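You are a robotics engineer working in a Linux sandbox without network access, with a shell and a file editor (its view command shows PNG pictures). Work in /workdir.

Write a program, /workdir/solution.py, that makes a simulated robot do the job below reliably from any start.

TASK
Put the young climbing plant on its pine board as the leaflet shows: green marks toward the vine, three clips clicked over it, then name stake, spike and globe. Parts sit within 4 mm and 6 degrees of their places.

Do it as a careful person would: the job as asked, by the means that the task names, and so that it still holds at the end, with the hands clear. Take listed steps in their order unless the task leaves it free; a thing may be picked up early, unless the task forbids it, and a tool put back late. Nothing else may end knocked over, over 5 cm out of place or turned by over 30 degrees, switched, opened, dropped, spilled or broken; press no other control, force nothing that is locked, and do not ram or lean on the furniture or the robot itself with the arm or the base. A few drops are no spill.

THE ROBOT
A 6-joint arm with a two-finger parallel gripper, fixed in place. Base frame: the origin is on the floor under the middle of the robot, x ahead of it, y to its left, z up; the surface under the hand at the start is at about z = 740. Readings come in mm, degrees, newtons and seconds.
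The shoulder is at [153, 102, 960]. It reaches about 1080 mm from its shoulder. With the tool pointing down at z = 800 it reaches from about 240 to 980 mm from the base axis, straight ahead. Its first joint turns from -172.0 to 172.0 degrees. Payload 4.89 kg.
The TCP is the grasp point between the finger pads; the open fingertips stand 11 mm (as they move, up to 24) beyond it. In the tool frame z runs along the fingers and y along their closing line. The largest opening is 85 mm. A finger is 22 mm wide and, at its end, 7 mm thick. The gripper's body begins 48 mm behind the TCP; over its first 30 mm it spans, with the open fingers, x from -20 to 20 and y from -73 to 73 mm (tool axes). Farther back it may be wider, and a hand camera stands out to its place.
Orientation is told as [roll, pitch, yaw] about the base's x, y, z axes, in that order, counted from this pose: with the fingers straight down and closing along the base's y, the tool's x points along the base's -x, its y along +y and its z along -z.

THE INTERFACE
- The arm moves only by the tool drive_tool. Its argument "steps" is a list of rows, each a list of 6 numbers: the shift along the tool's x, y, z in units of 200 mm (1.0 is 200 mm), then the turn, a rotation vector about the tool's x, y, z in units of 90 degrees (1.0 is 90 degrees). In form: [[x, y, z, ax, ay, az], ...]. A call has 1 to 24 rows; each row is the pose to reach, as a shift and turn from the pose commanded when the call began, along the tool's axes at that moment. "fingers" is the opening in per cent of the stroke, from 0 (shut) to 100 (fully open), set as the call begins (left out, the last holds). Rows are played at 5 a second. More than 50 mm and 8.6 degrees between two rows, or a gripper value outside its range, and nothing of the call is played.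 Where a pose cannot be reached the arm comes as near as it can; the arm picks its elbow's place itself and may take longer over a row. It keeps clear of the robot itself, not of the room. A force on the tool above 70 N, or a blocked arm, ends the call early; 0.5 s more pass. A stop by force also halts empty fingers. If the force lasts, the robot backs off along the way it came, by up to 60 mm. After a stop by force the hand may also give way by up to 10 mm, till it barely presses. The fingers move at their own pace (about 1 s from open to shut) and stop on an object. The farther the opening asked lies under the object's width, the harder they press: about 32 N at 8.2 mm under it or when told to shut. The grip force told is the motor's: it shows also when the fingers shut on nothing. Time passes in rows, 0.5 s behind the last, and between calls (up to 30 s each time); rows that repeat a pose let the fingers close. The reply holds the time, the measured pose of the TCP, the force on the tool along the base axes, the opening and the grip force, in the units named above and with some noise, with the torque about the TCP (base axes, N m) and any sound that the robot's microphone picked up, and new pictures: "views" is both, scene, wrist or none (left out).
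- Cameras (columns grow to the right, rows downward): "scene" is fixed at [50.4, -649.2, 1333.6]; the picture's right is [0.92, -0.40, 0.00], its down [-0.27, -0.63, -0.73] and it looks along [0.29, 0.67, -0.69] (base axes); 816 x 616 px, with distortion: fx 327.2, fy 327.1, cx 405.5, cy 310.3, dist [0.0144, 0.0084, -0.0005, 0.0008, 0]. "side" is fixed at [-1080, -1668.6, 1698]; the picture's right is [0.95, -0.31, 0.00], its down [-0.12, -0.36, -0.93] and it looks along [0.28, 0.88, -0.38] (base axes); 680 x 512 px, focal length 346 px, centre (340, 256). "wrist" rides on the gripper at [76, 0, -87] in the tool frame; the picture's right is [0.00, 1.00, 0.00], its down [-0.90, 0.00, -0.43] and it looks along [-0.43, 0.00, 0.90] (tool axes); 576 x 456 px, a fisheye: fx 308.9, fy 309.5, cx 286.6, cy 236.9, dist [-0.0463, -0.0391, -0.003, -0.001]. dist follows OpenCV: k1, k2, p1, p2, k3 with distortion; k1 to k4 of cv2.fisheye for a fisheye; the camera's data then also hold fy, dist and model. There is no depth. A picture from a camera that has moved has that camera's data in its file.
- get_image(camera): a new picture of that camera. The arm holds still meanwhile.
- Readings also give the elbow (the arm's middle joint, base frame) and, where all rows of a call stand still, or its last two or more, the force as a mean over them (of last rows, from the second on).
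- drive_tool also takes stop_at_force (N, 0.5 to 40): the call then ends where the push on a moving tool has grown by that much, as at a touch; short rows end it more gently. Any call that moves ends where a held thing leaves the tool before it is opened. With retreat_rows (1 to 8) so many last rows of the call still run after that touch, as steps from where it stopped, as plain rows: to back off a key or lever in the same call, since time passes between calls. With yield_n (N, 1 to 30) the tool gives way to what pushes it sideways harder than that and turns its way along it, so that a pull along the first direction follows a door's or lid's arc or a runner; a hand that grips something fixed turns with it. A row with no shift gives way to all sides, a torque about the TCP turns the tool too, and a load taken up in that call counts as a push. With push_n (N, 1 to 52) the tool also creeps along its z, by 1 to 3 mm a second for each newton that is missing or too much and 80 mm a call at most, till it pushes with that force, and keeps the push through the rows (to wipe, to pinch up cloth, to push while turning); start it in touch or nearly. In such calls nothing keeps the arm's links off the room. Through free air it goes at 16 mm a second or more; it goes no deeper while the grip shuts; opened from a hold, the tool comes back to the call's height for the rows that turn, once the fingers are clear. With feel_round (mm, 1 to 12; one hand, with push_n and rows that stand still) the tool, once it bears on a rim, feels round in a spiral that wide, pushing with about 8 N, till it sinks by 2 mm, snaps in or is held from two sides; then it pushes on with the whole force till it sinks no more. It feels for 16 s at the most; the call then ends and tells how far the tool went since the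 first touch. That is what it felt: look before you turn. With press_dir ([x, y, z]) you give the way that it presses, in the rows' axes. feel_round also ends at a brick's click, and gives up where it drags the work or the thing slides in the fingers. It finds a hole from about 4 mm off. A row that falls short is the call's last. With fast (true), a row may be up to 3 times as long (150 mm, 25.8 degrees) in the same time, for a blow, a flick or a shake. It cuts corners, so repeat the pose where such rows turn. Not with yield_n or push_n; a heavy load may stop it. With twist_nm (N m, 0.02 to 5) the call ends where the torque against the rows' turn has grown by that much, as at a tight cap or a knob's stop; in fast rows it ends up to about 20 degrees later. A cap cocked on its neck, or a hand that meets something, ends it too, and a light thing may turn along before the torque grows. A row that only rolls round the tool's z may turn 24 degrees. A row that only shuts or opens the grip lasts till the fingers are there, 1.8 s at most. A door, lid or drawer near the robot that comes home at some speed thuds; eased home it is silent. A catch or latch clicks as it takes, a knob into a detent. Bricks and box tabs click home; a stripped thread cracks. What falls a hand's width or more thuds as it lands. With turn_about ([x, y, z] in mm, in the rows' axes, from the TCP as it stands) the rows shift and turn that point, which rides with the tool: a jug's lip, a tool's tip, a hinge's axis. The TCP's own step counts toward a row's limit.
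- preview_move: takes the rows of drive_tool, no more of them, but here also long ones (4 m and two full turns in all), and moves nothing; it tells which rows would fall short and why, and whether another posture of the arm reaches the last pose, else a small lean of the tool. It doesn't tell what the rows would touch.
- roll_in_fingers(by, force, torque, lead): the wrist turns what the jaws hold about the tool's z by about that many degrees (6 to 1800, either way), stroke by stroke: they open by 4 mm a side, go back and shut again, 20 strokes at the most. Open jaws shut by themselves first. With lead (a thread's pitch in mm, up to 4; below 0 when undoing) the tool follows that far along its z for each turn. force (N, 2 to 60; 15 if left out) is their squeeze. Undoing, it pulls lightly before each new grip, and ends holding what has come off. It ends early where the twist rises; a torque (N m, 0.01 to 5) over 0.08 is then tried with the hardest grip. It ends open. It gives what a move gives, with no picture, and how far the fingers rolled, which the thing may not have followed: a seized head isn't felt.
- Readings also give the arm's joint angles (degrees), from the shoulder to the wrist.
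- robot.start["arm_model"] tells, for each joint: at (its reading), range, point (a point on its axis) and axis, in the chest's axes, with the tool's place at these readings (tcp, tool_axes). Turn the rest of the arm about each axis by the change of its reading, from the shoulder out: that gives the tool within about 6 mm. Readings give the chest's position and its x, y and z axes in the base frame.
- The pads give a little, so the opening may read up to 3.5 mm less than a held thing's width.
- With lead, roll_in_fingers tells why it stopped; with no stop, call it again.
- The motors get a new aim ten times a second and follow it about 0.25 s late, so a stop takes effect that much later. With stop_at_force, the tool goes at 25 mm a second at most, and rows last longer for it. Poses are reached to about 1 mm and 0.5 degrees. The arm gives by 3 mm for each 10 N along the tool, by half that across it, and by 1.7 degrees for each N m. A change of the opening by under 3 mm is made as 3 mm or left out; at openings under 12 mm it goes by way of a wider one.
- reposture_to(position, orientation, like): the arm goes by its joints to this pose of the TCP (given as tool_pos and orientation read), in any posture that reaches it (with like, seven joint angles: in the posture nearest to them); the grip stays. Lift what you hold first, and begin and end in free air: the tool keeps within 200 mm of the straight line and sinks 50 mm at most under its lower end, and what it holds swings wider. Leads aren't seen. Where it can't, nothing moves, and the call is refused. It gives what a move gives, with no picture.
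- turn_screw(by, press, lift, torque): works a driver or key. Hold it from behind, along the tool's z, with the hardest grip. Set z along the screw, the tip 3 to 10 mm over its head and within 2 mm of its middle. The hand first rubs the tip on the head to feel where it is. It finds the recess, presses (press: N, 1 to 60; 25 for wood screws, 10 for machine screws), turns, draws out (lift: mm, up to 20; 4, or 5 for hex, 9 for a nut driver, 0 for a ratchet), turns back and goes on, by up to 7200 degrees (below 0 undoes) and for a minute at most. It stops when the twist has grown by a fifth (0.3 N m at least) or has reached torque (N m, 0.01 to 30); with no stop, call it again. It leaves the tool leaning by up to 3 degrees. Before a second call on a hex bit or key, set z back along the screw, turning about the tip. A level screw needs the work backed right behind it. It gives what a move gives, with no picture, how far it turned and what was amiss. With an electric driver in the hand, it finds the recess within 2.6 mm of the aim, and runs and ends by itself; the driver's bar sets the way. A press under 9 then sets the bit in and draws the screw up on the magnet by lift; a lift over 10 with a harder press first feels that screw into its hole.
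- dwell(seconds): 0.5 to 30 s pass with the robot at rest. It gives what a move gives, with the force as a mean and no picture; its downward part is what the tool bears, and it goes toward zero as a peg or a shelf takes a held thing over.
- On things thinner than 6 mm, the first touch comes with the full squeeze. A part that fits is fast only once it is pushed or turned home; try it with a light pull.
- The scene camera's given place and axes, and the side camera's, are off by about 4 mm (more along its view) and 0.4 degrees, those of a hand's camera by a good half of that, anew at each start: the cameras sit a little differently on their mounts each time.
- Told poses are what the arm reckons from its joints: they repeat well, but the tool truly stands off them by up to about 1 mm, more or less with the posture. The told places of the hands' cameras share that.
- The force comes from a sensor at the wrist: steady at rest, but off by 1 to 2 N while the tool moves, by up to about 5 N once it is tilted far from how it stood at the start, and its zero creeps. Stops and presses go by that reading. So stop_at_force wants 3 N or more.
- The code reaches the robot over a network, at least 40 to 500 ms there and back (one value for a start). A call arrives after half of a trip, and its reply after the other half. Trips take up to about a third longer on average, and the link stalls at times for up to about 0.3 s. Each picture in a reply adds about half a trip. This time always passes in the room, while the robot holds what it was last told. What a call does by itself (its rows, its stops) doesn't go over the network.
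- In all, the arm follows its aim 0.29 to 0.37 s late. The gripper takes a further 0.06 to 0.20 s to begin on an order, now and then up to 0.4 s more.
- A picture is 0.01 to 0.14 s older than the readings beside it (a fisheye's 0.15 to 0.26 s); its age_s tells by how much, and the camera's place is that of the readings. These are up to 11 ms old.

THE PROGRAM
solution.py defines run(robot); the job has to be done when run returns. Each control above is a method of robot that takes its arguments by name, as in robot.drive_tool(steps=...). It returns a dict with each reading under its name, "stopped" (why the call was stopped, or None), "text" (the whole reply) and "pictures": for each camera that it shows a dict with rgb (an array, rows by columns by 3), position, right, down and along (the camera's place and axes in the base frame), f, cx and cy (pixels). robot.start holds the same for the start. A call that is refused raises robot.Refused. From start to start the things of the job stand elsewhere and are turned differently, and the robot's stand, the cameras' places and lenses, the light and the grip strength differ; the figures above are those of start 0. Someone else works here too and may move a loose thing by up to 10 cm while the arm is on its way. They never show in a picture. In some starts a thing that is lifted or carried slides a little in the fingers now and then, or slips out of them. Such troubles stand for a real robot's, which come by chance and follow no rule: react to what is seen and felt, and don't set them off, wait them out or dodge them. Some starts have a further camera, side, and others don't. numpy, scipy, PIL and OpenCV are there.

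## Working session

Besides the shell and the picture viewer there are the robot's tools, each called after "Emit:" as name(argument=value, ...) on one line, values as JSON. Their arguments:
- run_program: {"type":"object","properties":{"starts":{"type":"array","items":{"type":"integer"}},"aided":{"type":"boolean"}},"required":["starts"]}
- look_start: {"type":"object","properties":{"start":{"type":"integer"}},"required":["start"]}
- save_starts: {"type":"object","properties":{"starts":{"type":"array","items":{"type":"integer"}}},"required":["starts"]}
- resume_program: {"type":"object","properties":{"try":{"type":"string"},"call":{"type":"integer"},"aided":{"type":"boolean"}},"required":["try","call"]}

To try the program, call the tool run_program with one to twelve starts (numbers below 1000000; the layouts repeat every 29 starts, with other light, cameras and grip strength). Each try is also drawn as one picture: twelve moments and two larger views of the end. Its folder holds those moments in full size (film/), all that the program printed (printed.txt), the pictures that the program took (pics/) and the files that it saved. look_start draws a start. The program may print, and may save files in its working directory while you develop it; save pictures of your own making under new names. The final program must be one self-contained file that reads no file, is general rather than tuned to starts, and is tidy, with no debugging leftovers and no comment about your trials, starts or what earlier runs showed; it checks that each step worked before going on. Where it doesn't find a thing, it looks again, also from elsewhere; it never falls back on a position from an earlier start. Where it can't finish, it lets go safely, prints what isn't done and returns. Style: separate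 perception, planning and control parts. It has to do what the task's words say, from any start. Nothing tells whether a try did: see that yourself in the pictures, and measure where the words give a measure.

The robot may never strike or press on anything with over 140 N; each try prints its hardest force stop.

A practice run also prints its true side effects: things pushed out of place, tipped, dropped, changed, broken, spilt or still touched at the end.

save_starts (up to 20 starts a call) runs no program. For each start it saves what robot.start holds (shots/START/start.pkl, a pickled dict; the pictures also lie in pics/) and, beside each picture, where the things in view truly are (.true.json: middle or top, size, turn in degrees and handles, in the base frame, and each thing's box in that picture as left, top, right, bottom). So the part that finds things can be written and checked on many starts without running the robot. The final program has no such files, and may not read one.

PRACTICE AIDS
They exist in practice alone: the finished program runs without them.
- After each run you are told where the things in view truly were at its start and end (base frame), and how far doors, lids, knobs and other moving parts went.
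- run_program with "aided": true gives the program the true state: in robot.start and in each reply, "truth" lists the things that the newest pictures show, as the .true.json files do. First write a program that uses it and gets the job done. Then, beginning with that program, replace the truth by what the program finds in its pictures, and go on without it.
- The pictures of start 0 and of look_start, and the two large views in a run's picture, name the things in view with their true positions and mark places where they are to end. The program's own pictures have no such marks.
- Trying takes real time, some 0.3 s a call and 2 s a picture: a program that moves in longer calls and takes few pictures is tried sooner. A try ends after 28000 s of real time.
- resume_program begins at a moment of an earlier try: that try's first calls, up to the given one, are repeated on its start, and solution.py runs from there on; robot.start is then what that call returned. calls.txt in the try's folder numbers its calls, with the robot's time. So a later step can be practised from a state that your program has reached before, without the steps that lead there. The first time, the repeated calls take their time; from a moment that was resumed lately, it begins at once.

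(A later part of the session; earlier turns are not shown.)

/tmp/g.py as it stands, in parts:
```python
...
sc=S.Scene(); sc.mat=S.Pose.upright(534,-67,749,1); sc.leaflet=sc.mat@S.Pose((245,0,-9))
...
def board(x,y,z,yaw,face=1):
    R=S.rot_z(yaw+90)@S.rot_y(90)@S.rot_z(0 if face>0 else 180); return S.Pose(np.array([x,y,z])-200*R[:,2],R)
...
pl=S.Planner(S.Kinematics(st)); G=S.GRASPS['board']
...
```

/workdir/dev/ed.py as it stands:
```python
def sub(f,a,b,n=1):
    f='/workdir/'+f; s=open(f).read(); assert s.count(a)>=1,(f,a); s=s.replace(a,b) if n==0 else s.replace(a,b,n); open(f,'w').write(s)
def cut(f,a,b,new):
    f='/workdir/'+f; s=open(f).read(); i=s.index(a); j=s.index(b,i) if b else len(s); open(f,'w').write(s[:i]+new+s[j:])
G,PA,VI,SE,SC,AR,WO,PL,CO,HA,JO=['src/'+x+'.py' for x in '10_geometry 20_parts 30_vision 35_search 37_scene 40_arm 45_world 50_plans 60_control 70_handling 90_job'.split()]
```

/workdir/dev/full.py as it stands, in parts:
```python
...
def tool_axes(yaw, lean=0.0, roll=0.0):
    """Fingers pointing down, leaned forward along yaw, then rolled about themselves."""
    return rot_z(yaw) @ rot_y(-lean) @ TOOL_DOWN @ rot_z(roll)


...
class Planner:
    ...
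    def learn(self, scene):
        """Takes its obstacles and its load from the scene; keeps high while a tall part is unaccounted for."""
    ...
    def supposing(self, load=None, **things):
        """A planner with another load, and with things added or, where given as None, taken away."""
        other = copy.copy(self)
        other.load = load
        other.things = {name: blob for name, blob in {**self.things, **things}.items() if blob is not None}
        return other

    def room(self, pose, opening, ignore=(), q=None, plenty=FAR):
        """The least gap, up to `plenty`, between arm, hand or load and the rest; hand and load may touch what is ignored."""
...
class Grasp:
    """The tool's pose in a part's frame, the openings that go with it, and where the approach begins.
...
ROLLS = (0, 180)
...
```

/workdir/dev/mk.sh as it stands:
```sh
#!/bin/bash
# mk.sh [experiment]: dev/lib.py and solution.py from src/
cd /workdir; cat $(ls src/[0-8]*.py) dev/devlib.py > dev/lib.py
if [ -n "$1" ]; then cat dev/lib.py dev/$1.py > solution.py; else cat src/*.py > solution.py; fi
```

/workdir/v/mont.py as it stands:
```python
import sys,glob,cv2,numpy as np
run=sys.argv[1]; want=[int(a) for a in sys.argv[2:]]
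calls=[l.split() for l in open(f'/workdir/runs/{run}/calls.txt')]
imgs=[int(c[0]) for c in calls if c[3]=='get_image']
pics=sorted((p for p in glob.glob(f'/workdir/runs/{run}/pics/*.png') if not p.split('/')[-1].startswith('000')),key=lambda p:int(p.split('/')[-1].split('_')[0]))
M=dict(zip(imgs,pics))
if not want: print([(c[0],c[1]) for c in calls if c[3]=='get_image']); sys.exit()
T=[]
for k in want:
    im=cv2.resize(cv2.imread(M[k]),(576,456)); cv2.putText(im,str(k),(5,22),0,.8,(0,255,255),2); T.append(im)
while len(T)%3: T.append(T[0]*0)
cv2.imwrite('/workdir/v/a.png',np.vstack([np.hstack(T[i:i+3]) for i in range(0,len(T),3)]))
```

View /workdir/v/a.png

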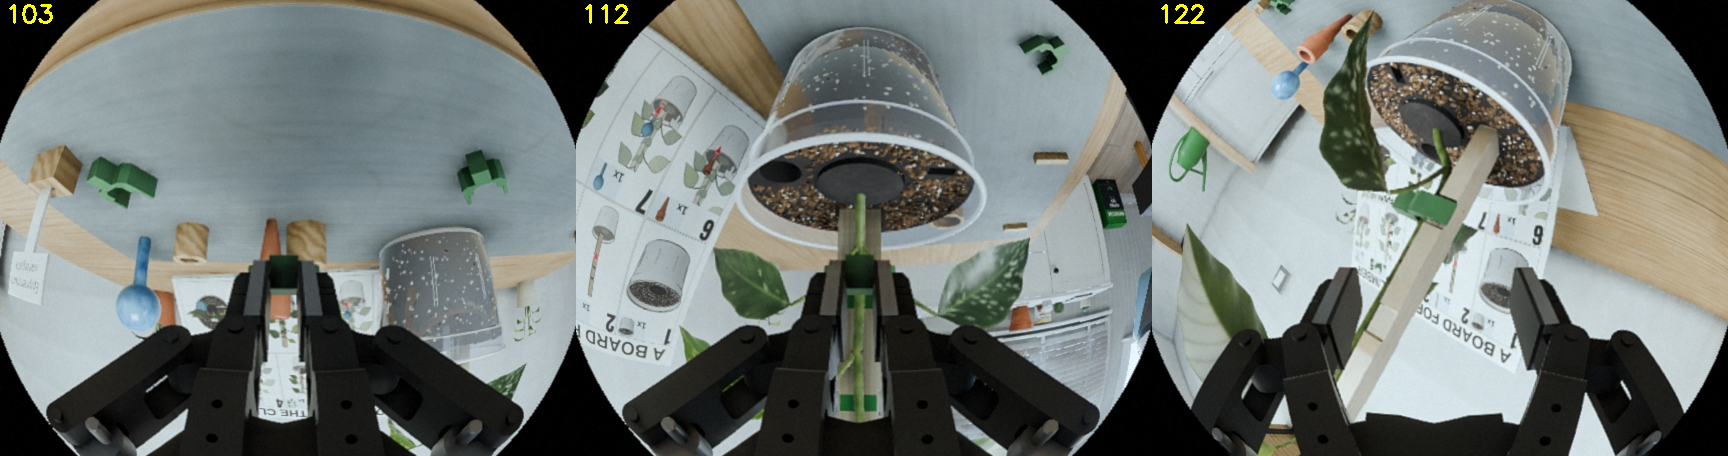

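```bash
cd /workdir && grep -n "MAT_TOP\b" src/10* src/20* src/45* src/36* | head -20; grep -n "def pick_room" -A48 src/50_plans.py; grep -n "^class Grasp" -A36 src/50_plans.py
```

```text
src/20_parts.py:13:MAT_TOP, MAT_THICK, MAT_HALF = 749.0, 9.0, (160.0, 420.0)
src/45_world.py:36:        self.floor = max([MAT_TOP] + [floor for name, floor in UNSEEN_FLOORS.items() if name not in known])
src/45_world.py:80:        if self.floor > MAT_TOP or points[:, 2].min() > MAT_TOP + self.FAR:
329:def pick_room(planner, name, part, grasp, ignore=()):
330-    """The room while the hand closes in on a part and lifts it; the fingertips may come close to the bench."""
331-    tool, others = part @ grasp.pose, planner.supposing(**{name: None})
332-    if tool.R[2, 2] > 0.1 or grasp.dip and abs(part.R[2, 0]) < 0.9:
333-        return -math.inf
334-    if any(others.room(tool.backed(grasp.dip), opening, ignore, plenty=1) < 0.2 for opening in (grasp.width, grasp.spread)):
335-        return -math.inf
336-    way = [part @ grasp.standoff, tool, tool.shifted(LIFTS[0] * upward_of(name, part))]
337-    camera = tool(Hand.at(grasp.spread).camera.corners)[:, 2].min() - MAT_TOP
338-    return min(camera, others.room_along(way, grasp.spread, ["floor", *ignore], enough=1.0))
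339-
340-
341-def lift_of(planner, tool, upward, opening):
342-    """The pose over a grasp in which the loaded hand has most room."""
343-    poses = [tool.shifted(height * upward) for height in LIFTS]
344-    rooms = [planner.room(pose, opening, plenty=45) for pose in poses]
345-    passable = np.minimum.accumulate(rooms) > min(rooms[0], 3) - 1
346-    return poses[int(np.argmax(np.where(passable, rooms, -math.inf)))]
347-
348-
349-def pick_options(planner, name, part, grasps, ignore=(), usable=lambda grasp: True, least=2.0):
350-    """Ways to take a part, best first: its stance, the grasp, and the room that they leave."""
351-    options = []
352-    for rank, grasp in enumerate(grasps):
353-        if sum(room > 8 for *_, room in options) >= 4:
354-            break
355-        for stance in STANCES.get(name, [Pose()]):
356-            room = pick_room(planner, name, part @ stance, grasp, ignore)
357-            if room > least and usable(grasp):
358-                q = planner.kin.joints(part @ stance @ grasp.standoff)
359-                ease = min(np.minimum(q - planner.kin.LOW, planner.kin.HIGH - q).min(), 30)
360-                oddness = abs(q[5]) / 120 + 6 * rank / max(len(grasps), 10) + 0.4 * (stance.tilt % 180)
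361-                reversal = 6 * (name == "stake" and stance.R[0, 0] < 0)
362-                options.append((min(room, 12) + ease / 15 - oddness - reversal, stance, grasp, room))
363-    return [option[1:] for option in sorted(options, key=lambda option: -option[0])]
364-
365-
366-def best_room(options):
367-    return options[0][2] if options else -math.inf
368-
369-
370-def shifting_options(planner, name, part, desperate=True):
371-    """Ways to take a part only to move it; the plant only so that it can be stood up, if possible ready to be taken."""
372-    def options(ready):
373-        return pick_options(planner, name, part, SHIFTING_GRASPS.get(kind_of(name), []), usable=lambda grasp: (
374-            name != "plant" or any(standing_seats(planner, name, grasp.pose.inverse(), grasp.width, ready))))
375-
376-    usual = options(True) or (options(False) if name == "plant" and part.tilt > 30 else [])
377-    if usual or not desperate:
10:class Grasp:
11-    """The tool's pose in a part's frame, the openings that go with it, and where the approach begins.
12-
13-    The fingertips end `over` beyond the point; with a `dip` they press that far on, onto the bench under a thin part.
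14-    """
15-
16-    def __init__(self, point, over, axes, width, spread, shut=0.0, approach=62, give=2.5, dip=0.0):
17-        self.pose = Pose(point, axes).backed(Hand.tip_at(width) - over)
18-        self.width, self.spread, self.shut, self.give, self.dip = width, spread, shut, give, dip
19-        self.standoff = self.pose.backed(approach) if np.isscalar(approach) else self.pose.shifted(approach)
20-
21-
22-def board_grasp(side, level, lean, over):
23-    """The board by its edges from the front or the back, or by its faces from a side."""
24-    width = 12.0 if side % 180 else 29.9
25-    return Grasp((0, 0, level), over, tool_axes(side, lean), width, width + 20)
26-
27-
28-def fallen_plant_grasps():
29-    """The plant by its stem or by a bare stretch of its vine, from every side on which its leaves leave room."""
30-    for lean, roll in itertools.product((70, 90, 55), (180, 0)):
31-        yield Grasp((22, 0, 66.5), 5.2, tool_axes(0, lean, roll), 6.0, 24)
32-    vine = spaced(VINE, 4.0)
33-    ways = (45, 6, 0), (70, 6, 0), (70, 6, 180), (90, 6, 180), (90, 6, 0), (45, -3, 0), (90, 1.5, 0), (90, 1.5, 180)
34-    for (lean, over, roll), level, side in itertools.product(ways, (124, 198, 256), range(0, 360, 15)):
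35-        grasp = Grasp((36.3, 0, level), over, tool_axes(side, lean, roll), 5.6, 24)
36-        points = np.vstack([FOLIAGE.points, vine[np.abs(vine[:, 2] - level) > 25]])
37-        if min(Hand.at(grasp.spread).distance(grasp.pose.backed(by).local(points)).min() for by in (0, 20, 40, 60)) > 5:
38-            yield grasp
39-
40-
41-def stake_grasp(yaw, lean):
42-    """The stake by the edges of its plate."""
43-    width = 46 * math.cos(math.radians(yaw))
44-    return Grasp((0, 0, 77), 7, tool_axes(yaw, lean), width, 59, width - 6)
45-
46-
```

```bash
cd /workdir && python3 v/mont.py 112_start1037 19 28 38 2>&1 | tail -3
```

```text
    im=cv2.resize(cv2.imread(M[k]),(576,456)); cv2.putText(im,str(k),(5,22),0,.8,(0,255,255),2); T.append(im)
                             ~^^^
KeyError: 19
```

View /workdir/v/a.png

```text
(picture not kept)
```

```bash
cd /workdir && ls runs/112_start1037/pics | head -40 | tr '\n' ' '; cat v/mont.py; sed -n 1,45p runs/112_start1037/calls.txt | tr '\n' ';'
```

```text
109_wrist.json 109_wrist.png 111_wrist.json 111_wrist.png 114_wrist.json 114_wrist.png 116_wrist.json 116_wrist.png 118_wrist.json 118_wrist.png 121_wrist.json 121_wrist.png 123_wrist.json 123_wrist.png 126_wrist.json 126_wrist.png 130_wrist.json 130_wrist.png 140_wrist.json 140_wrist.png 143_wrist.json 143_wrist.png 145_wrist.json 145_wrist.png 147_wrist.json 147_wrist.png 152_wrist.json 152_wrist.png 160_wrist.json 160_wrist.png 162_wrist.json 162_wrist.png 171_wrist.json 171_wrist.png 174_wrist.json 174_wrist.png 182_wrist.json 182_wrist.png 184_wrist.json 184_wrist.png import sys,glob,cv2,numpy as np
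run=sys.argv[1]; want=[int(a) for a in sys.argv[2:]]
calls=[l.split() for l in open(f'/workdir/runs/{run}/calls.txt')]
imgs=[int(c[0]) for c in calls if c[3]=='get_image']
pics=sorted((p for p in glob.glob(f'/workdir/runs/{run}/pics/*.png') if not p.split('/')[-1].startswith('000')),key=lambda p:int(p.split('/')[-1].split('_')[0]))
M=dict(zip(imgs,pics))
if not want: print([(c[0],c[1]) for c in calls if c[3]=='get_image']); sys.exit()
T=[]
for k in want:
    im=cv2.resize(cv2.imread(M[k]),(576,456)); cv2.putText(im,str(k),(5,22),0,.8,(0,255,255),2); T.append(im)
while len(T)%3: T.append(T[0]*0)
cv2.imwrite('/workdir/v/a.png',np.vstack([np.hstack(T[i:i+3]) for i in range(0,len(T),3)]))
1 1.5 s drive_tool;2 3.1 s drive_tool;3 3.2 s get_image;4 9.6 s drive_tool;5 9.7 s get_image;6 16.1 s drive_tool;7 16.2 s get_image;8 18.2 s drive_tool;9 18.3 s get_image;10 20.3 s drive_tool;11 20.4 s get_image;12 22.5 s drive_tool;13 22.6 s get_image;14 38.8 s drive_tool;15 38.9 s get_image;16 42.5 s drive_tool;17 42.5 s get_image;18 46.9 s drive_tool;19 48.7 s drive_tool;20 48.8 s get_image;21 52.0 s drive_tool;22 54.2 s drive_tool;23 57.6 s drive_tool;24 59.5 s drive_tool;25 61.2 s drive_tool;26 65.7 s drive_tool;27 65.8 s get_image;28 69.3 s drive_tool;29 69.4 s get_image;30 73.2 s drive_tool;31 73.3 s get_image;32 75.7 s drive_tool;33 77.1 s drive_tool;34 77.2 s get_image;35 79.0 s drive_tool;36 80.1 s drive_tool;37 81.3 s drive_tool;38 83.2 s drive_tool;39 85.2 s drive_tool;40 87.3 s drive_tool;41 87.4 s get_image;42 90.7 s drive_tool;43 90.8 s get_image;44 92.2 s drive_tool;45 93.3 s drive_tool;
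```

```bash
cd /workdir && python3 - <<'E'
import glob,cv2,numpy as np
run='112_start1037'
calls=[l.split() for l in open(f'runs/{run}/calls.txt')]
imgs=[int(c[0]) for c in calls if c[3]=='get_image' and int(c[0])>84]
pics=sorted((p for p in glob.glob(f'runs/{run}/pics/*.png')),key=lambda p:int(p.split('/')[-1].split('_')[0]))
print(len(imgs),len(pics),pics[:3])
pics=pics[-len(imgs):]
M=dict(zip(imgs,pics))
T=[cv2.putText(cv2.imread(M[k]),str(k),(5,22),0,.8,(0,255,255),2) for k in (103,122,129)]
cv2.imwrite('v/b.png',np.hstack(T))
E
```

```text
75 75 ['runs/112_start1037/pics/109_wrist.png', 'runs/112_start1037/pics/111_wrist.png', 'runs/112_start1037/pics/114_wrist.png']
```

View /workdir/v/b.png

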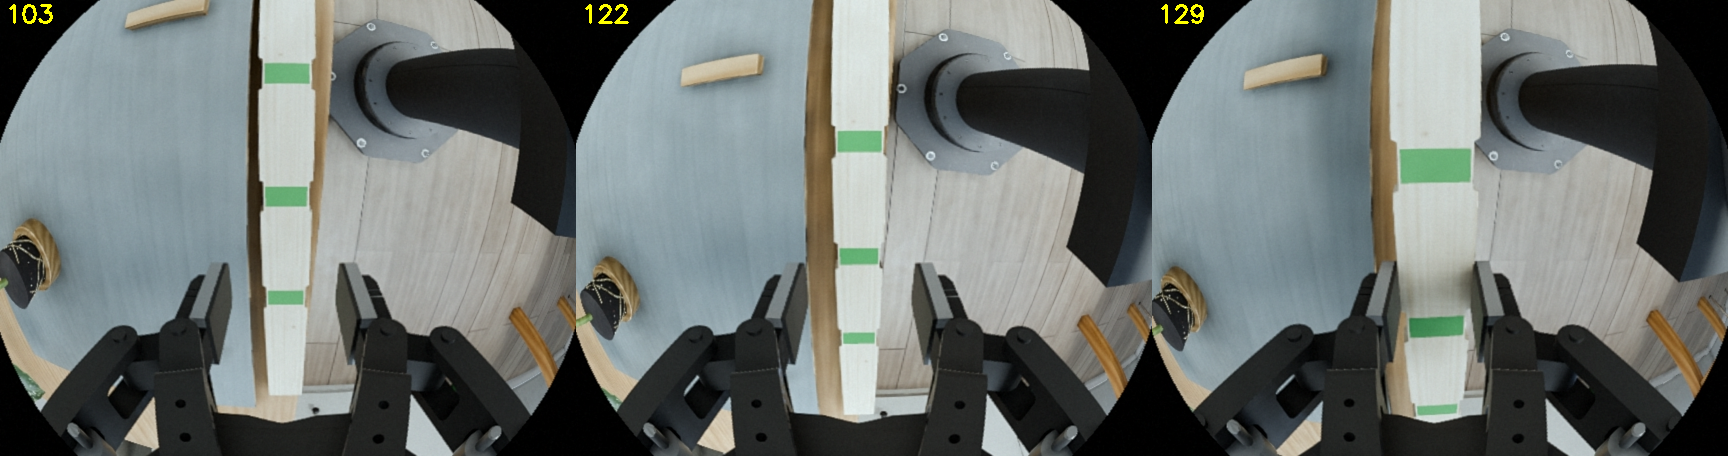

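```bash
cd /workdir && cat src/*.py > /tmp/cur.py && diff v/solution_110.py /tmp/cur.py; cat /tmp/g.py
```

```text
1718a1719,1720
>     "board": [Grasp((0, 0, level), over, tool_axes(side, 90, roll), 29.9, 44, dip=dip) for over, dip in ((4, 0), (-3.2, 2.2))
>               for level in (195, 165, 235) for side in (0, 180) for roll in ROLLS],
1813a1816
> BOARD_BLOCKS = (-110, 210, 0)
1954c1957
<     if tool.R[2, 2] > 0.1 or grasp.dip and part.R[2, 0] > -0.9:
---
>     if tool.R[2, 2] > 0.1 or grasp.dip and abs(part.R[2, 0]) < 0.9:
2016c2019
<     A part that stands in its holder is the last to be moved, as it can only be laid flat.
---
>     The board is the last to be moved, and so is a part that stands in its holder, as that can only be laid flat.
2025c2028
<     own, spared = room_to_shift(planner, name), is_stowed(planner, name, loose[name])
---
>     own, spared = room_to_shift(planner, name), name == "board" or is_stowed(planner, name, loose[name])
2034c2037,2039
<     return name if own > room + 1 or room == own == -math.inf and shifting_options(planner, name, loose[name]) else None
---
>     if room == -math.inf:
>         return name if shifting_options(planner, name, loose[name]) else None
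>     return name if own > room + 1 and name != "board" else None
2078a2084,2091
> def board_spots(planner, hold, opening, origin):
>     """Poses in which the held board can be laid on its blocks, the least turned from where it lay first."""
>     spots = [planner.mat @ Pose.upright(*BOARD_BLOCKS, turn) @ RESTS["board"][0][0] @ Pose(R=rot_z(face))
>              for turn in (90, -90) for face in (0, 180)]
>     return [spot for spot in sorted(spots, key=lambda spot: spot.gap_to(origin)[1])
>             if planner.room((spot @ hold.inverse()).shifted(20 * Z), opening + 14, plenty=6) > 5]
> 
> 
2507,2508c2520,2524
<         may_lie = kind_of(name) in STANCES
<         spots = free_spots(self.world, scene.poses["pot"], name, scene.hold, self.arm.opening) if may_lie else ()
---
>         spots = ()
>         if name in SMALL:
>             spots = free_spots(self.world, scene.poses["pot"], name, scene.hold, self.arm.opening)
>         elif name == "board":
>             spots = board_spots(self.world, scene.hold, self.arm.opening, self.origin)
import sys,pickle,json; sys.path[:0]=['/workdir','/workdir/dev']
import numpy as np, solution as S, lib
np.set_printoptions(precision=1,suppress=True)
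st=pickle.load(open('/workdir/shots/22/start.pkl','rb'))
sc=S.Scene(); sc.mat=S.Pose.upright(534,-67,749,1); sc.leaflet=sc.mat@S.Pose((245,0,-9))
U=S.Pose.upright
def board(x,y,z,yaw,face=1):
    R=S.rot_z(yaw+90)@S.rot_y(90)@S.rot_z(0 if face>0 else 180); return S.Pose(np.array([x,y,z])-200*R[:,2],R)
sc.poses=dict(pot=U(632,-111,749,77),plant=U(560,184,749,1),stake=U(447,-418,753,1),spike=U(562,-284,749,0),globe=U(605,-418,749,0))
sc.poses.update({'clip 1':U(474,-273,756,0),'clip 2':U(469,-149,756,42),'clip 3':U(478,-378,756,26)})
pl=S.Planner(S.Kinematics(st)); G=S.GRASPS['board']
for x in (336,342,348,354,358):
  for face in (1,-1):
    sc.poses['board']=b=board(x,121,746,3 if x==348 else 1,face); pl.learn(sc); seat=S.seat_of('board',sc.poses)
    ok=[g for g in G if S.entry_room(pl,'board',seat,g)>0]
    print(x,face,b.R[2,0].round(1),'entry ok',len(ok),'of',len(G),'options',[(G.index(g),round(r)) for _,g,r in S.pick_options(pl,'board',b,ok)],
      'without floor',[G.index(g) for g in ok if S.pick_room(pl,'board',b,g,['floor'])>2])
print()
for x in (336,348,358):
  for face in (1,-1):
   for dz in (-1,0,1.5):
    sc.poses['board']=b=board(x,121,746+dz,1,face); pl.learn(sc); H=S.SHIFTING_GRASPS['board']
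    o=S.shifting_options(pl,'board',b)
    print(x,face,dz,[(H.index(g),round(r)) for _,g,r in o],S.part_to_shift(pl,'board',sc.loose,-np.inf),end=' ')
    if o:
        hold=o[0][1].pose.inverse(); w=pl.supposing(S.BLOBS['board'].placed(hold),board=None); print([(round(s.gap_to(b)[1]),sc.mat.local(s((0,0,200)))) for s in S.board_spots(w,hold,30,b)],end='')
    print()
```

```bash
cd /workdir/dev && cat > /tmp/e.py <<'E'
from ed import *
sub(PL,'''    "board": [Grasp((0, 0, level), over, tool_axes(side, 90, roll), 29.9, 44, dip=dip) for over, dip in ((4, 0), (-3.2, 2.2))
              for level in (195, 165, 235) for side in (0, 180) for roll in ROLLS],
''','''    "board": [Grasp((0, 0, level), over, tool_axes(side + cant, 90, roll), 29.9, 43)
              for cant, over in ((0, 4), (10, -0.7), (-10, -0.7), (10, -2.2), (-10, -2.2))
              for level in (195, 165) for side in (0, 180) for roll in ROLLS],
''')
sub(PL,'grasp.dip and abs(part.R[2, 0]) < 0.9','grasp.dip and part.R[2, 0] > -0.9')
E
PYTHONPATH=. python3 /tmp/e.py; cd ..; bash dev/mk.sh; sed -i 's/for dz in (-1,0,1.5)/for dz in (-2,-1,0,1.5)/; s/for x in (336,348,358)/for x in (336,348,353,358)/' /tmp/g.py; python3 /tmp/g.py | cut -c1-150 | tail -33
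```

```text
336 1 -2 [] None 
336 1 -1 [] None 
336 1 0 [] None 
336 1 1.5 [] None 
336 -1 -2 [] None 
336 -1 -1 [] None 
336 -1 0 [] None 
336 -1 1.5 [] None 
348 1 -2 [] None 
348 1 -1 [] None 
348 1 0 [] None 
348 1 1.5 [] None 
348 -1 -2 [] None 
348 -1 -1 [] None 
348 -1 0 [] None 
348 -1 1.5 [] None 
353 1 -2 [] None 
353 1 -1 [] None 
353 1 0 [] None 
353 1 1.5 [] None 
353 -1 -2 [] None 
353 -1 -1 [] None 
353 -1 0 [] None 
353 -1 1.5 [] None 
358 1 -2 [] None 
358 1 -1 [] None 
358 1 0 [] None 
358 1 1.5 [] None 
358 -1 -2 [] None 
358 -1 -1 [] None 
358 -1 0 [] None 
358 -1 1.5 [] None 
```

```bash
cd /workdir && sed -n 1,135p src/45_world.py
```

```text
# ======================================================================================
# Planning: obstacles and paths
# ======================================================================================

STAND = (Blob(box_points((-95, -215, 780), (135, 120, 780), 25.0), 22.0)
         .joined(Blob(spaced([(-88, -177, 800), (-88, -177, 1540)], 25.0), 32.0))
         .joined(Blob(box_points((-60, -230, 1530), (20, -150, 1530), 40.0), 70.0)))
BLIND_FLOOR = 1110.0
UNSEEN_FLOORS = {"plant": BLIND_FLOOR, "board": BLIND_FLOOR, "pot": 890.0, "globe": 855.0, "spike": 840.0}


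class Planner:
    """Knows the obstacles, measures the room round the arm and finds paths."""

    FAR = 60.0

    def __init__(self, kinematics):
        self.kin = kinematics
        self.things = {"stand": STAND}
        self.floor = BLIND_FLOOR
        self.mat, self.leaflet = None, None
        self.load = None
        self.random = np.random.default_rng(0)

    def learn(self, scene):
        """Takes its obstacles and its load from the scene; keeps high while a tall part is unaccounted for."""
        self.mat, self.leaflet = scene.mat, scene.leaflet
        self.things = {name: BLOBS[kind_of(name)].placed(pose) for name, pose in scene.poses.items()}
        self.things["stand"] = STAND
        if scene.mat is not None:
            self.things.update({f"holder {k}": blob.placed(scene.mat) for k, blob in enumerate(HOLDER_BLOBS)})
        self.load = scene.held and BLOBS[kind_of(scene.held)].placed(scene.hold)
        known = set(scene.poses) | {scene.held}
        self.floor = max([MAT_TOP] + [floor for name, floor in UNSEEN_FLOORS.items() if name not in known])

    def supposing(self, load=None, **things):
        """A planner with another load, and with things added or, where given as None, taken away."""
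        other = copy.copy(self)
        other.load = load
        other.things = {name: blob for name, blob in {**self.things, **things}.items() if blob is not None}
        return other

    def room(self, pose, opening, ignore=(), q=None, plenty=FAR):
        """The least gap, up to `plenty`, between arm, hand or load and the rest; hand and load may touch what is ignored."""
        q = self.kin.joints(pose) if q is None else q
        if q is None:
            return -math.inf
        hand, links = Hand.at(opening), self.kin.links(q)
        corners = pose(hand.corners)
        load = self.load and self.load.placed(pose)
        least = min(self._room_from_self(links, corners, load, plenty),
                    (links.ends[2:, :, 2].min(axis=1) - links.radii[2:]).min() - self.floor,
                    self._room_from_back(links.ends[2:].reshape(-1, 3)) - 50,
                    self._room_from_back(np.vstack([corners, load.points]) if load else corners))
        if "floor" not in ignore:
            lowest = np.vstack([pose(hand.tips), load.points]) if load else pose(hand.tips)
            least = min(least, corners[len(hand.pad_corners):, 2].min() - self.floor, self._height(lowest))
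            if "pot" in self.things and "pot" not in ignore:
                x, y, z = self.things["pot"].frame.local(lowest).T
                least = min(least, z[np.hypot(x, y) < POT_RADIUS - 12].min(initial=math.inf) - SOIL)
        middle = pose((15, 0, -70))
        centres = np.array([thing.centre for thing in self.things.values()])
        reaches = np.array([thing.reach for thing in self.things.values()])
        from_arm = links.gaps(centres)[:, 1:].min(axis=1) - reaches
        from_hand = np.linalg.norm(centres - middle, axis=1) - reaches - 115
        from_load = np.linalg.norm(centres - load.centre, axis=1) - reaches - load.reach if load else reaches + self.FAR
        for (name, thing), *bounds in zip(self.things.items(), from_arm, from_hand, from_load):
            if bounds[0] < least:
                least = thing.least(lambda points: links.gaps(points)[:, 1:].min(axis=1), least)
            if bounds[1] < least and name not in ignore:
                least = thing.least(lambda points: hand.distance(pose.local(points)), least)
            if bounds[2] < least and name not in ignore:
                least = load.least(thing.distance, least)
        return least

    def _height(self, points):
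        """How far the lowest of some points is above the mat, or above the bench beside it."""
        if self.floor > MAT_TOP or points[:, 2].min() > MAT_TOP + self.FAR:
            return points[:, 2].min() - self.floor
        local = self.mat.local(points)
        return (local[:, 2] + np.clip((np.abs(local[:, :2]) - MAT_HALF).max(axis=1) - 2, 0, MAT_THICK)).min()

    def _room_from_back(self, points):
        """The gap to the leaflet, which may stand anywhere behind the mat till it is seen, and to the wall and its shelf."""
        if self.mat is None:
            return math.inf
        depth, side, height = (self.leaflet or self.mat @ Pose((185, 0, -MAT_THICK))).local(points).T
        beside = np.abs(side) - (235 if self.leaflet else math.inf)
        leaflet = np.max([0.58 * height - 0.81 * depth - 3, height - 285, beside], axis=0)
        depth, _, height = self.mat.local(points).T
        return min(leaflet.min(), np.maximum(250 - depth, 700 - height).min(), 410 - depth.max())

    @staticmethod
    def _room_from_self(links, corners, load, plenty):
        """The gap from hand, wrist and load to the base and the long links."""
        wrist = links.gaps(links.ends[4:6].reshape(-1, 3))
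        gaps = [links.gaps(corners)[:, :3].min(), wrist[:, :2].min() - 46, wrist[-1, 2] - 59]
        if load:
            gaps.append(load.least(lambda points: links.gaps(points)[:, :5].min(axis=1), plenty))
        return min(min(gaps) + 10, plenty)

    def room_along(self, poses, opening, ignore=(), enough=-math.inf):
        """The least room on straight lines through the poses; gives up once it is under `enough`."""
        least = self.FAR
        for a, b in zip(poses, poses[1:]):
            for pose in [a] + a.steps_to(b, 6):
                least = self.room(pose, opening, ignore, plenty=least)
                if least < enough:
                    return least
        return least

    def path(self, start, goal, opening, margin=22.0):
        """Poses from start to goal that keep clear of everything, each with its room, or None."""
        qa, qb = self.kin.joints(start, give=20), self.kin.joints(goal)
        if qa is None or qb is None:
            return None
        ends = [(start, self.room(start, opening, q=qa)), (goal, self.room(goal, opening))]

        def clear(q):
            pose = self.kin.pose(q)
            wanted = min([margin] + [0.8 * room - 1 + 0.1 * np.linalg.norm(pose.p - end.p) for end, room in ends])
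            return pose.R[2, 2] < 0.3 and self.room(pose, opening, q=q, plenty=wanted) >= wanted

        def free(a, b):
            count = self._steps(a, b, 14.0)
            order = sorted(range(1, count + 1), key=lambda k: -(k & -k))
            return all(clear(a + (b - a) * k / count) for k in order)

        corners = [qa, qb] if free(qa, qb) else self._detour(qa, qb, clear, free)
        if corners is None:
            return None
        dense = []
        for a, b in zip(corners, corners[1:]):
```

```bash
cd /workdir && grep -n "^class Hand" -A62 src/40_arm.py; cat >> /tmp/g.py <<'E'
print('----')
sc.poses['board']=b=board(348,121,746,1,1); pl.learn(sc); o=pl.supposing(board=None)
for cant in (0,8,10,12,15):
  for over in (4,1,0,-1,-2,-3):
    out=[]
    for side in (0,180):
     for c in (cant,-cant):
      g=S.Grasp((0,0,195),over,S.tool_axes(side+c,90,0),29.9,43); t=b@g.pose
      if t.R[2,2]<0: out.append([round(o.room(t,w,plenty=5),1) for w in (29.9,43)])
    print(cant,over,out)
E
python3 /tmp/g.py | sed -n '/----/,$p'
```

```text
107:class Hand:
108-    """The gripper and its camera as convex pieces in the tool frame, for one opening."""
109-
110-    _known = {}
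111-
112-    def __init__(self, opening):
113-        half = opening / 2
114-        swing = math.asin((half - 5.7) / 57.5)
115-        self.tip = self.tip_at(opening)
116-        knuckle = np.array([half + 7.5, self.tip - 44.5])
117-        outer = knuckle + (18.0, -6.5)
118-        drive = math.radians(39.8 - 7.4) - swing
119-        crank = np.array([30.6 + 31.8 * math.cos(drive), -83.5 + 31.8 * math.sin(drive)])
120-        pad = [(half, self.tip), (half + 8, self.tip), (half + 14, self.tip - 7),
121-               (half + 14, self.tip - 38), (half, self.tip - 38)]
122-        pad_back = [(half + 8, self.tip - 16), (half + 14, self.tip - 16)]
123-        finger = [(np.vstack([round_bar(knuckle, outer, 6.5), pad_back]), 13.5),
124-                  (round_bar(knuckle, (13.2, -77.5), 6.5), 19.5),
125-                  (round_bar(outer, crank, 7.0), 13.5),
126-                  (round_bar(crank, (30.6, -83.5), 7.0), 9.0)]
127-        self.pads = [Prism(np.array(pad) * (side, 1), 0, 11.0) for side in (-1, 1)]
128-        self.rest = [Prism(outline * (side, 1), 0, width) for outline, width in finger for side in (-1, 1)]
129-        self.rest += [Prism([(-20, -50), (20, -50), (43, -78), (43, -100), (-43, -100), (-43, -78)], 0, 20.0),
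130-                      Prism([(-20, -72), (20, -72), (38, -100), (38, -150), (-38, -150), (-38, -100)], 1, 27.0),
131-                      Prism([(-20, -72), (20, -72), (38, -100), (38, -150), (-38, -150), (-38, -100)], 0, 27.0),
132-                      Prism([(-57, -79), (-28, -79), (-28, -126), (-57, -126)], 1, 20.0),
133-                      Prism([(64, -95), (89, -81), (100, -104), (75, -118)], 1, 16.0),
134-                      Prism([(36, -117), (72, -101), (76, -111), (36, -128)], 1, 7.0)]
135-        self.camera = self.rest[-2]
136-        pieces = self.pads + self.rest
137-        self.normals = np.vstack([piece.normals for piece in pieces])
138-        self.offsets = np.concatenate([piece.offsets for piece in pieces])
139-        self.first = np.cumsum([0] + [len(piece.offsets) for piece in pieces[:-1]])
140-        self.across, self.halves = [piece.across for piece in pieces], np.array([piece.half for piece in pieces])
141-        self.pad_corners = np.vstack([piece.corners for piece in self.pads])
142-        self.corners = np.vstack([piece.corners for piece in pieces])
143-        self.tips = skin([piece.corners for piece in self.pads], 5.0)
144-        self.in_view = [piece.corners for piece in self.pads + self.rest[:-2]]
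145-
146-    @functools.cached_property
147-    def shape(self):
148-        return Shape(coloured("hand", self.in_view))
149-
150-    @staticmethod
151-    def tip_at(opening):
152-        """How far the fingertips stand beyond the TCP."""
153-        return -33.2 + math.sqrt(57.5 ** 2 - (opening / 2 - 5.7) ** 2)
154-
155-    @classmethod
156-    def at(cls, opening):
157-        key = int(round(np.clip(opening, 0, 85)))
158-        if key not in cls._known:
159-            cls._known[key] = cls(key)
160-        return cls._known[key]
161-
162-    def distance(self, points):
163-        """How far points lie outside the hand, never overrated."""
164-        beside = np.maximum.reduceat(self.normals @ points.T - self.offsets[:, None], self.first)
165-        above = np.abs(points.T[self.across]) - self.halves[:, None]
166-        return np.where((beside > 0) & (above > 0), np.sqrt(beside ** 2 + above ** 2), np.maximum(beside, above)).min(axis=0)
----
0 4 [[np.float64(-7.0), np.float64(-5.5)], [np.float64(-7.0), np.float64(-5.5)]]
0 1 [[np.float64(-4.0), np.float64(-2.5)], [np.float64(-4.0), np.float64(-2.5)]]
0 0 [[np.float64(-3.0), np.float64(-1.5)], [np.float64(-3.0), np.float64(-1.5)]]
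0 -1 [[np.float64(-2.0), np.float64(-0.5)], [np.float64(-2.0), np.float64(-0.5)]]
0 -2 [[np.float64(-1.0), np.float64(0.5)], [np.float64(-1.0), np.float64(0.5)]]
0 -3 [[np.float64(0.0), np.float64(1.5)], [np.float64(0.0), np.float64(1.5)]]
8 4 [[np.float64(-10.2), np.float64(-9.6)], [-inf, -inf]]
8 1 [[np.float64(-7.2), np.float64(-6.6)], [-inf, -inf]]
8 0 [[np.float64(-6.2), np.float64(-5.7)], [-inf, -inf]]
8 -1 [[np.float64(-5.2), np.float64(-4.7)], [-inf, -inf]]
8 -2 [[np.float64(-4.2), np.float64(-3.7)], [-inf, -inf]]
8 -3 [[np.float64(-3.2), np.float64(-2.7)], [-inf, -inf]]
10 4 [[np.float64(-10.9), np.float64(-10.6)], [-inf, -inf]]
10 1 [[np.float64(-8.0), np.float64(-7.7)], [-inf, -inf]]
10 0 [[np.float64(-7.0), np.float64(-6.7)], [-inf, -inf]]
10 -1 [[np.float64(-6.0), np.float64(-5.7)], [-inf, -inf]]
10 -2 [[np.float64(-5.0), np.float64(-4.7)], [-inf, -inf]]
10 -3 [[np.float64(-4.0), np.float64(-3.7)], [-inf, -inf]]
12 4 [[np.float64(-11.7), np.float64(-11.6)], [-inf, -inf]]
12 1 [[np.float64(-8.8), np.float64(-8.7)], [-inf, -inf]]
12 0 [[np.float64(-7.8), np.float64(-7.7)], [-inf, -inf]]
12 -1 [[np.float64(-6.8), np.float64(-6.7)], [-inf, -inf]]
12 -2 [[np.float64(-5.8), np.float64(-5.7)], [-inf, -inf]]
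12 -3 [[np.float64(-4.8), np.float64(-4.8)], [-inf, -inf]]
15 4 [[np.float64(-12.8), np.float64(-13.1)], [-inf, -inf]]
15 1 [[np.float64(-9.9), np.float64(-10.2)], [-inf, -inf]]
15 0 [[np.float64(-8.9), np.float64(-9.2)], [-inf, -inf]]
15 -1 [[np.float64(-8.0), np.float64(-8.3)], [-inf, -inf]]
15 -2 [[np.float64(-7.0), np.float64(-7.3)], [-inf, -inf]]
15 -3 [[np.float64(-6.0), np.float64(-6.3)], [-inf, -inf]]
```

```bash
cd /workdir/dev && cat > /tmp/e.py <<'E'
from ed import *
sub(PL,'''    "board": [Grasp((0, 0, level), over, tool_axes(side + cant, 90, roll), 29.9, 43)
              for cant, over in ((0, 4), (10, -0.7), (-10, -0.7), (10, -2.2), (-10, -2.2))
              for level in (195, 165) for side in (0, 180) for roll in ROLLS],
''','''    "board": [Grasp((0, 0, level), over, tool_axes(side, 90, roll), 29.9, 44, dip=dip) for over, dip in ((4, 0), (-3.2, 2.2))
              for level in (195, 165, 235) for side in (0, 180) for roll in ROLLS],
''')
sub(PL,'grasp.dip and part.R[2, 0] > -0.9','grasp.dip and abs(part.R[2, 0]) < 0.9')
E
PYTHONPATH=. python3 /tmp/e.py; cd ..; bash dev/mk.sh; diff solution.py /tmp/cur.py && echo same; awk 'length>126' solution.py; python3 -c "import solution"; nproc; sed -n 1,20p dev/stress.py; grep -n "dip" src/50_plans.py
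```

```text
same
2
# dry run with true poses instead of pictures: python3 dev/fake.py START...
import sys,pickle,os,json,time; sys.path[:0]=['/workdir','/workdir/dev']
import numpy as np, solution as S, lib
from scipy.spatial.transform import Rotation
V='-v' in sys.argv
class Fake:
    class Refused(Exception): pass
    def __init__(s,n):
        s.start=pickle.load(open(f'/workdir/shots/{n}/start.pkl','rb')); s.r=dict(s.start,stopped=None); s.r['pictures']=s.start['pictures']
        W=lib.true_poses(json.load(open(f'/workdir/shots/{n}/pics/000_scene.true.json'))['things']); W={k:S.Pose(v.p,v.R) for k,v in W.items()}
        s.mat=W.pop('mat'); s.W={('clip '+str(int(k[4])+1) if k.startswith('clip') else k):v for k,v in W.items()}
        s.P=S.Pose(s.r['tool_pos'],Rotation.from_euler('xyz',s.r['orientation'],degrees=True).as_matrix()@S.TOOL_DOWN); s.K=S.Kinematics(s.start); s.calls=s.pics=0; s.low=[]
    def drive_tool(s,steps,fingers=None,**k):
        last=s.P; s.calls+=1; f=sys._getframe(2); names=[]
        while f: names.append(f.f_code.co_name); f=f.f_back
        for r in steps:
            P=s.P.nudged(np.array(r)*([200]*3+[90]*3)); g=last.gap_to(P); assert g[0]<=50 and g[1]<=8.6,g; last=P
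            if s.K.joints(P) is None: s.low.append('REACH '+'/'.join(names[:3]))
        text=''; sc=s.job.scene
        if 'insert' in names and k.get('stop_at_force') and sc.held not in S.CLIPS:
13:    The fingertips end `over` beyond the point; with a `dip` they press that far on, onto the bench under a thin part.
16:    def __init__(self, point, over, axes, width, spread, shut=0.0, approach=62, give=2.5, dip=0.0):
18:        self.width, self.spread, self.shut, self.give, self.dip = width, spread, shut, give, dip
50:    return Grasp((1, 0, level) - 11 * np.sign(axes[0, 0]) * axes[:, 0], 0, axes, width, width + 8, width - 6, dip=1.5)
94:    "board": [Grasp((0, 0, level), over, tool_axes(side, 90, roll), 29.9, 44, dip=dip) for over, dip in ((4, 0), (-3.2, 2.2))
332:    if tool.R[2, 2] > 0.1 or grasp.dip and abs(part.R[2, 0]) < 0.9:
334:    if any(others.room(tool.backed(grasp.dip), opening, ignore, plenty=1) < 0.2 for opening in (grasp.width, grasp.spread)):
```

```bash
cd /workdir && cp solution.py v/solution_113.py && (timeout 500 python3 dev/fake.py 0 3 7 12 22 2>&1 | tail -12)
```

```text
0 211c 73p 474s cpu 25 POT 0mm yaw86 room15 cl1:s0/17 bo:0/36 pl:0/34 cl1:0/21 cl2:1/12 cl3:s0/58 cl3:0/21 st:0/46 sp:0/15 gl:0/30 
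3 222c 77p 505s cpu 24 POT 0mm yaw95 room25 cl1:s0/42 cl3:s8/13 bo:0/48 pl:0/34 cl1:0/20 cl2:0/21 cl3:s0/22 cl3:0/21 st:0/46 sp:0/20 gl:0/35 
7 216c 74p 494s cpu 26 POT 0mm yaw83 room23 cl2:s12/12 cl3:s0/49 bo:0/31 pl:0/34 cl1:0/16 cl2:0/21 cl3:s33/14 cl3:0/21 st:0/46 sp:0/56 gl:0/15 
12 217c 73p 500s cpu 26 POT 35mm yaw92 room25 cl2:s17/16 bo:0/30 pl:0/34 cl1:0/18 cl2:0/21 cl3:s29/28 cl3:0/21 st:4b/10 sp:0/52 gl:0/31 
22 224c 77p 508s cpu 26 POT 35mm yaw86 room12 cl1:s0/26 cl2:s3/51 bo:0/28 pl:0/34 cl1:0/21 cl2:0/21 cl3:s0/14 cl3:0/21 st:0/46 sp:0/13 gl:0/30 
```

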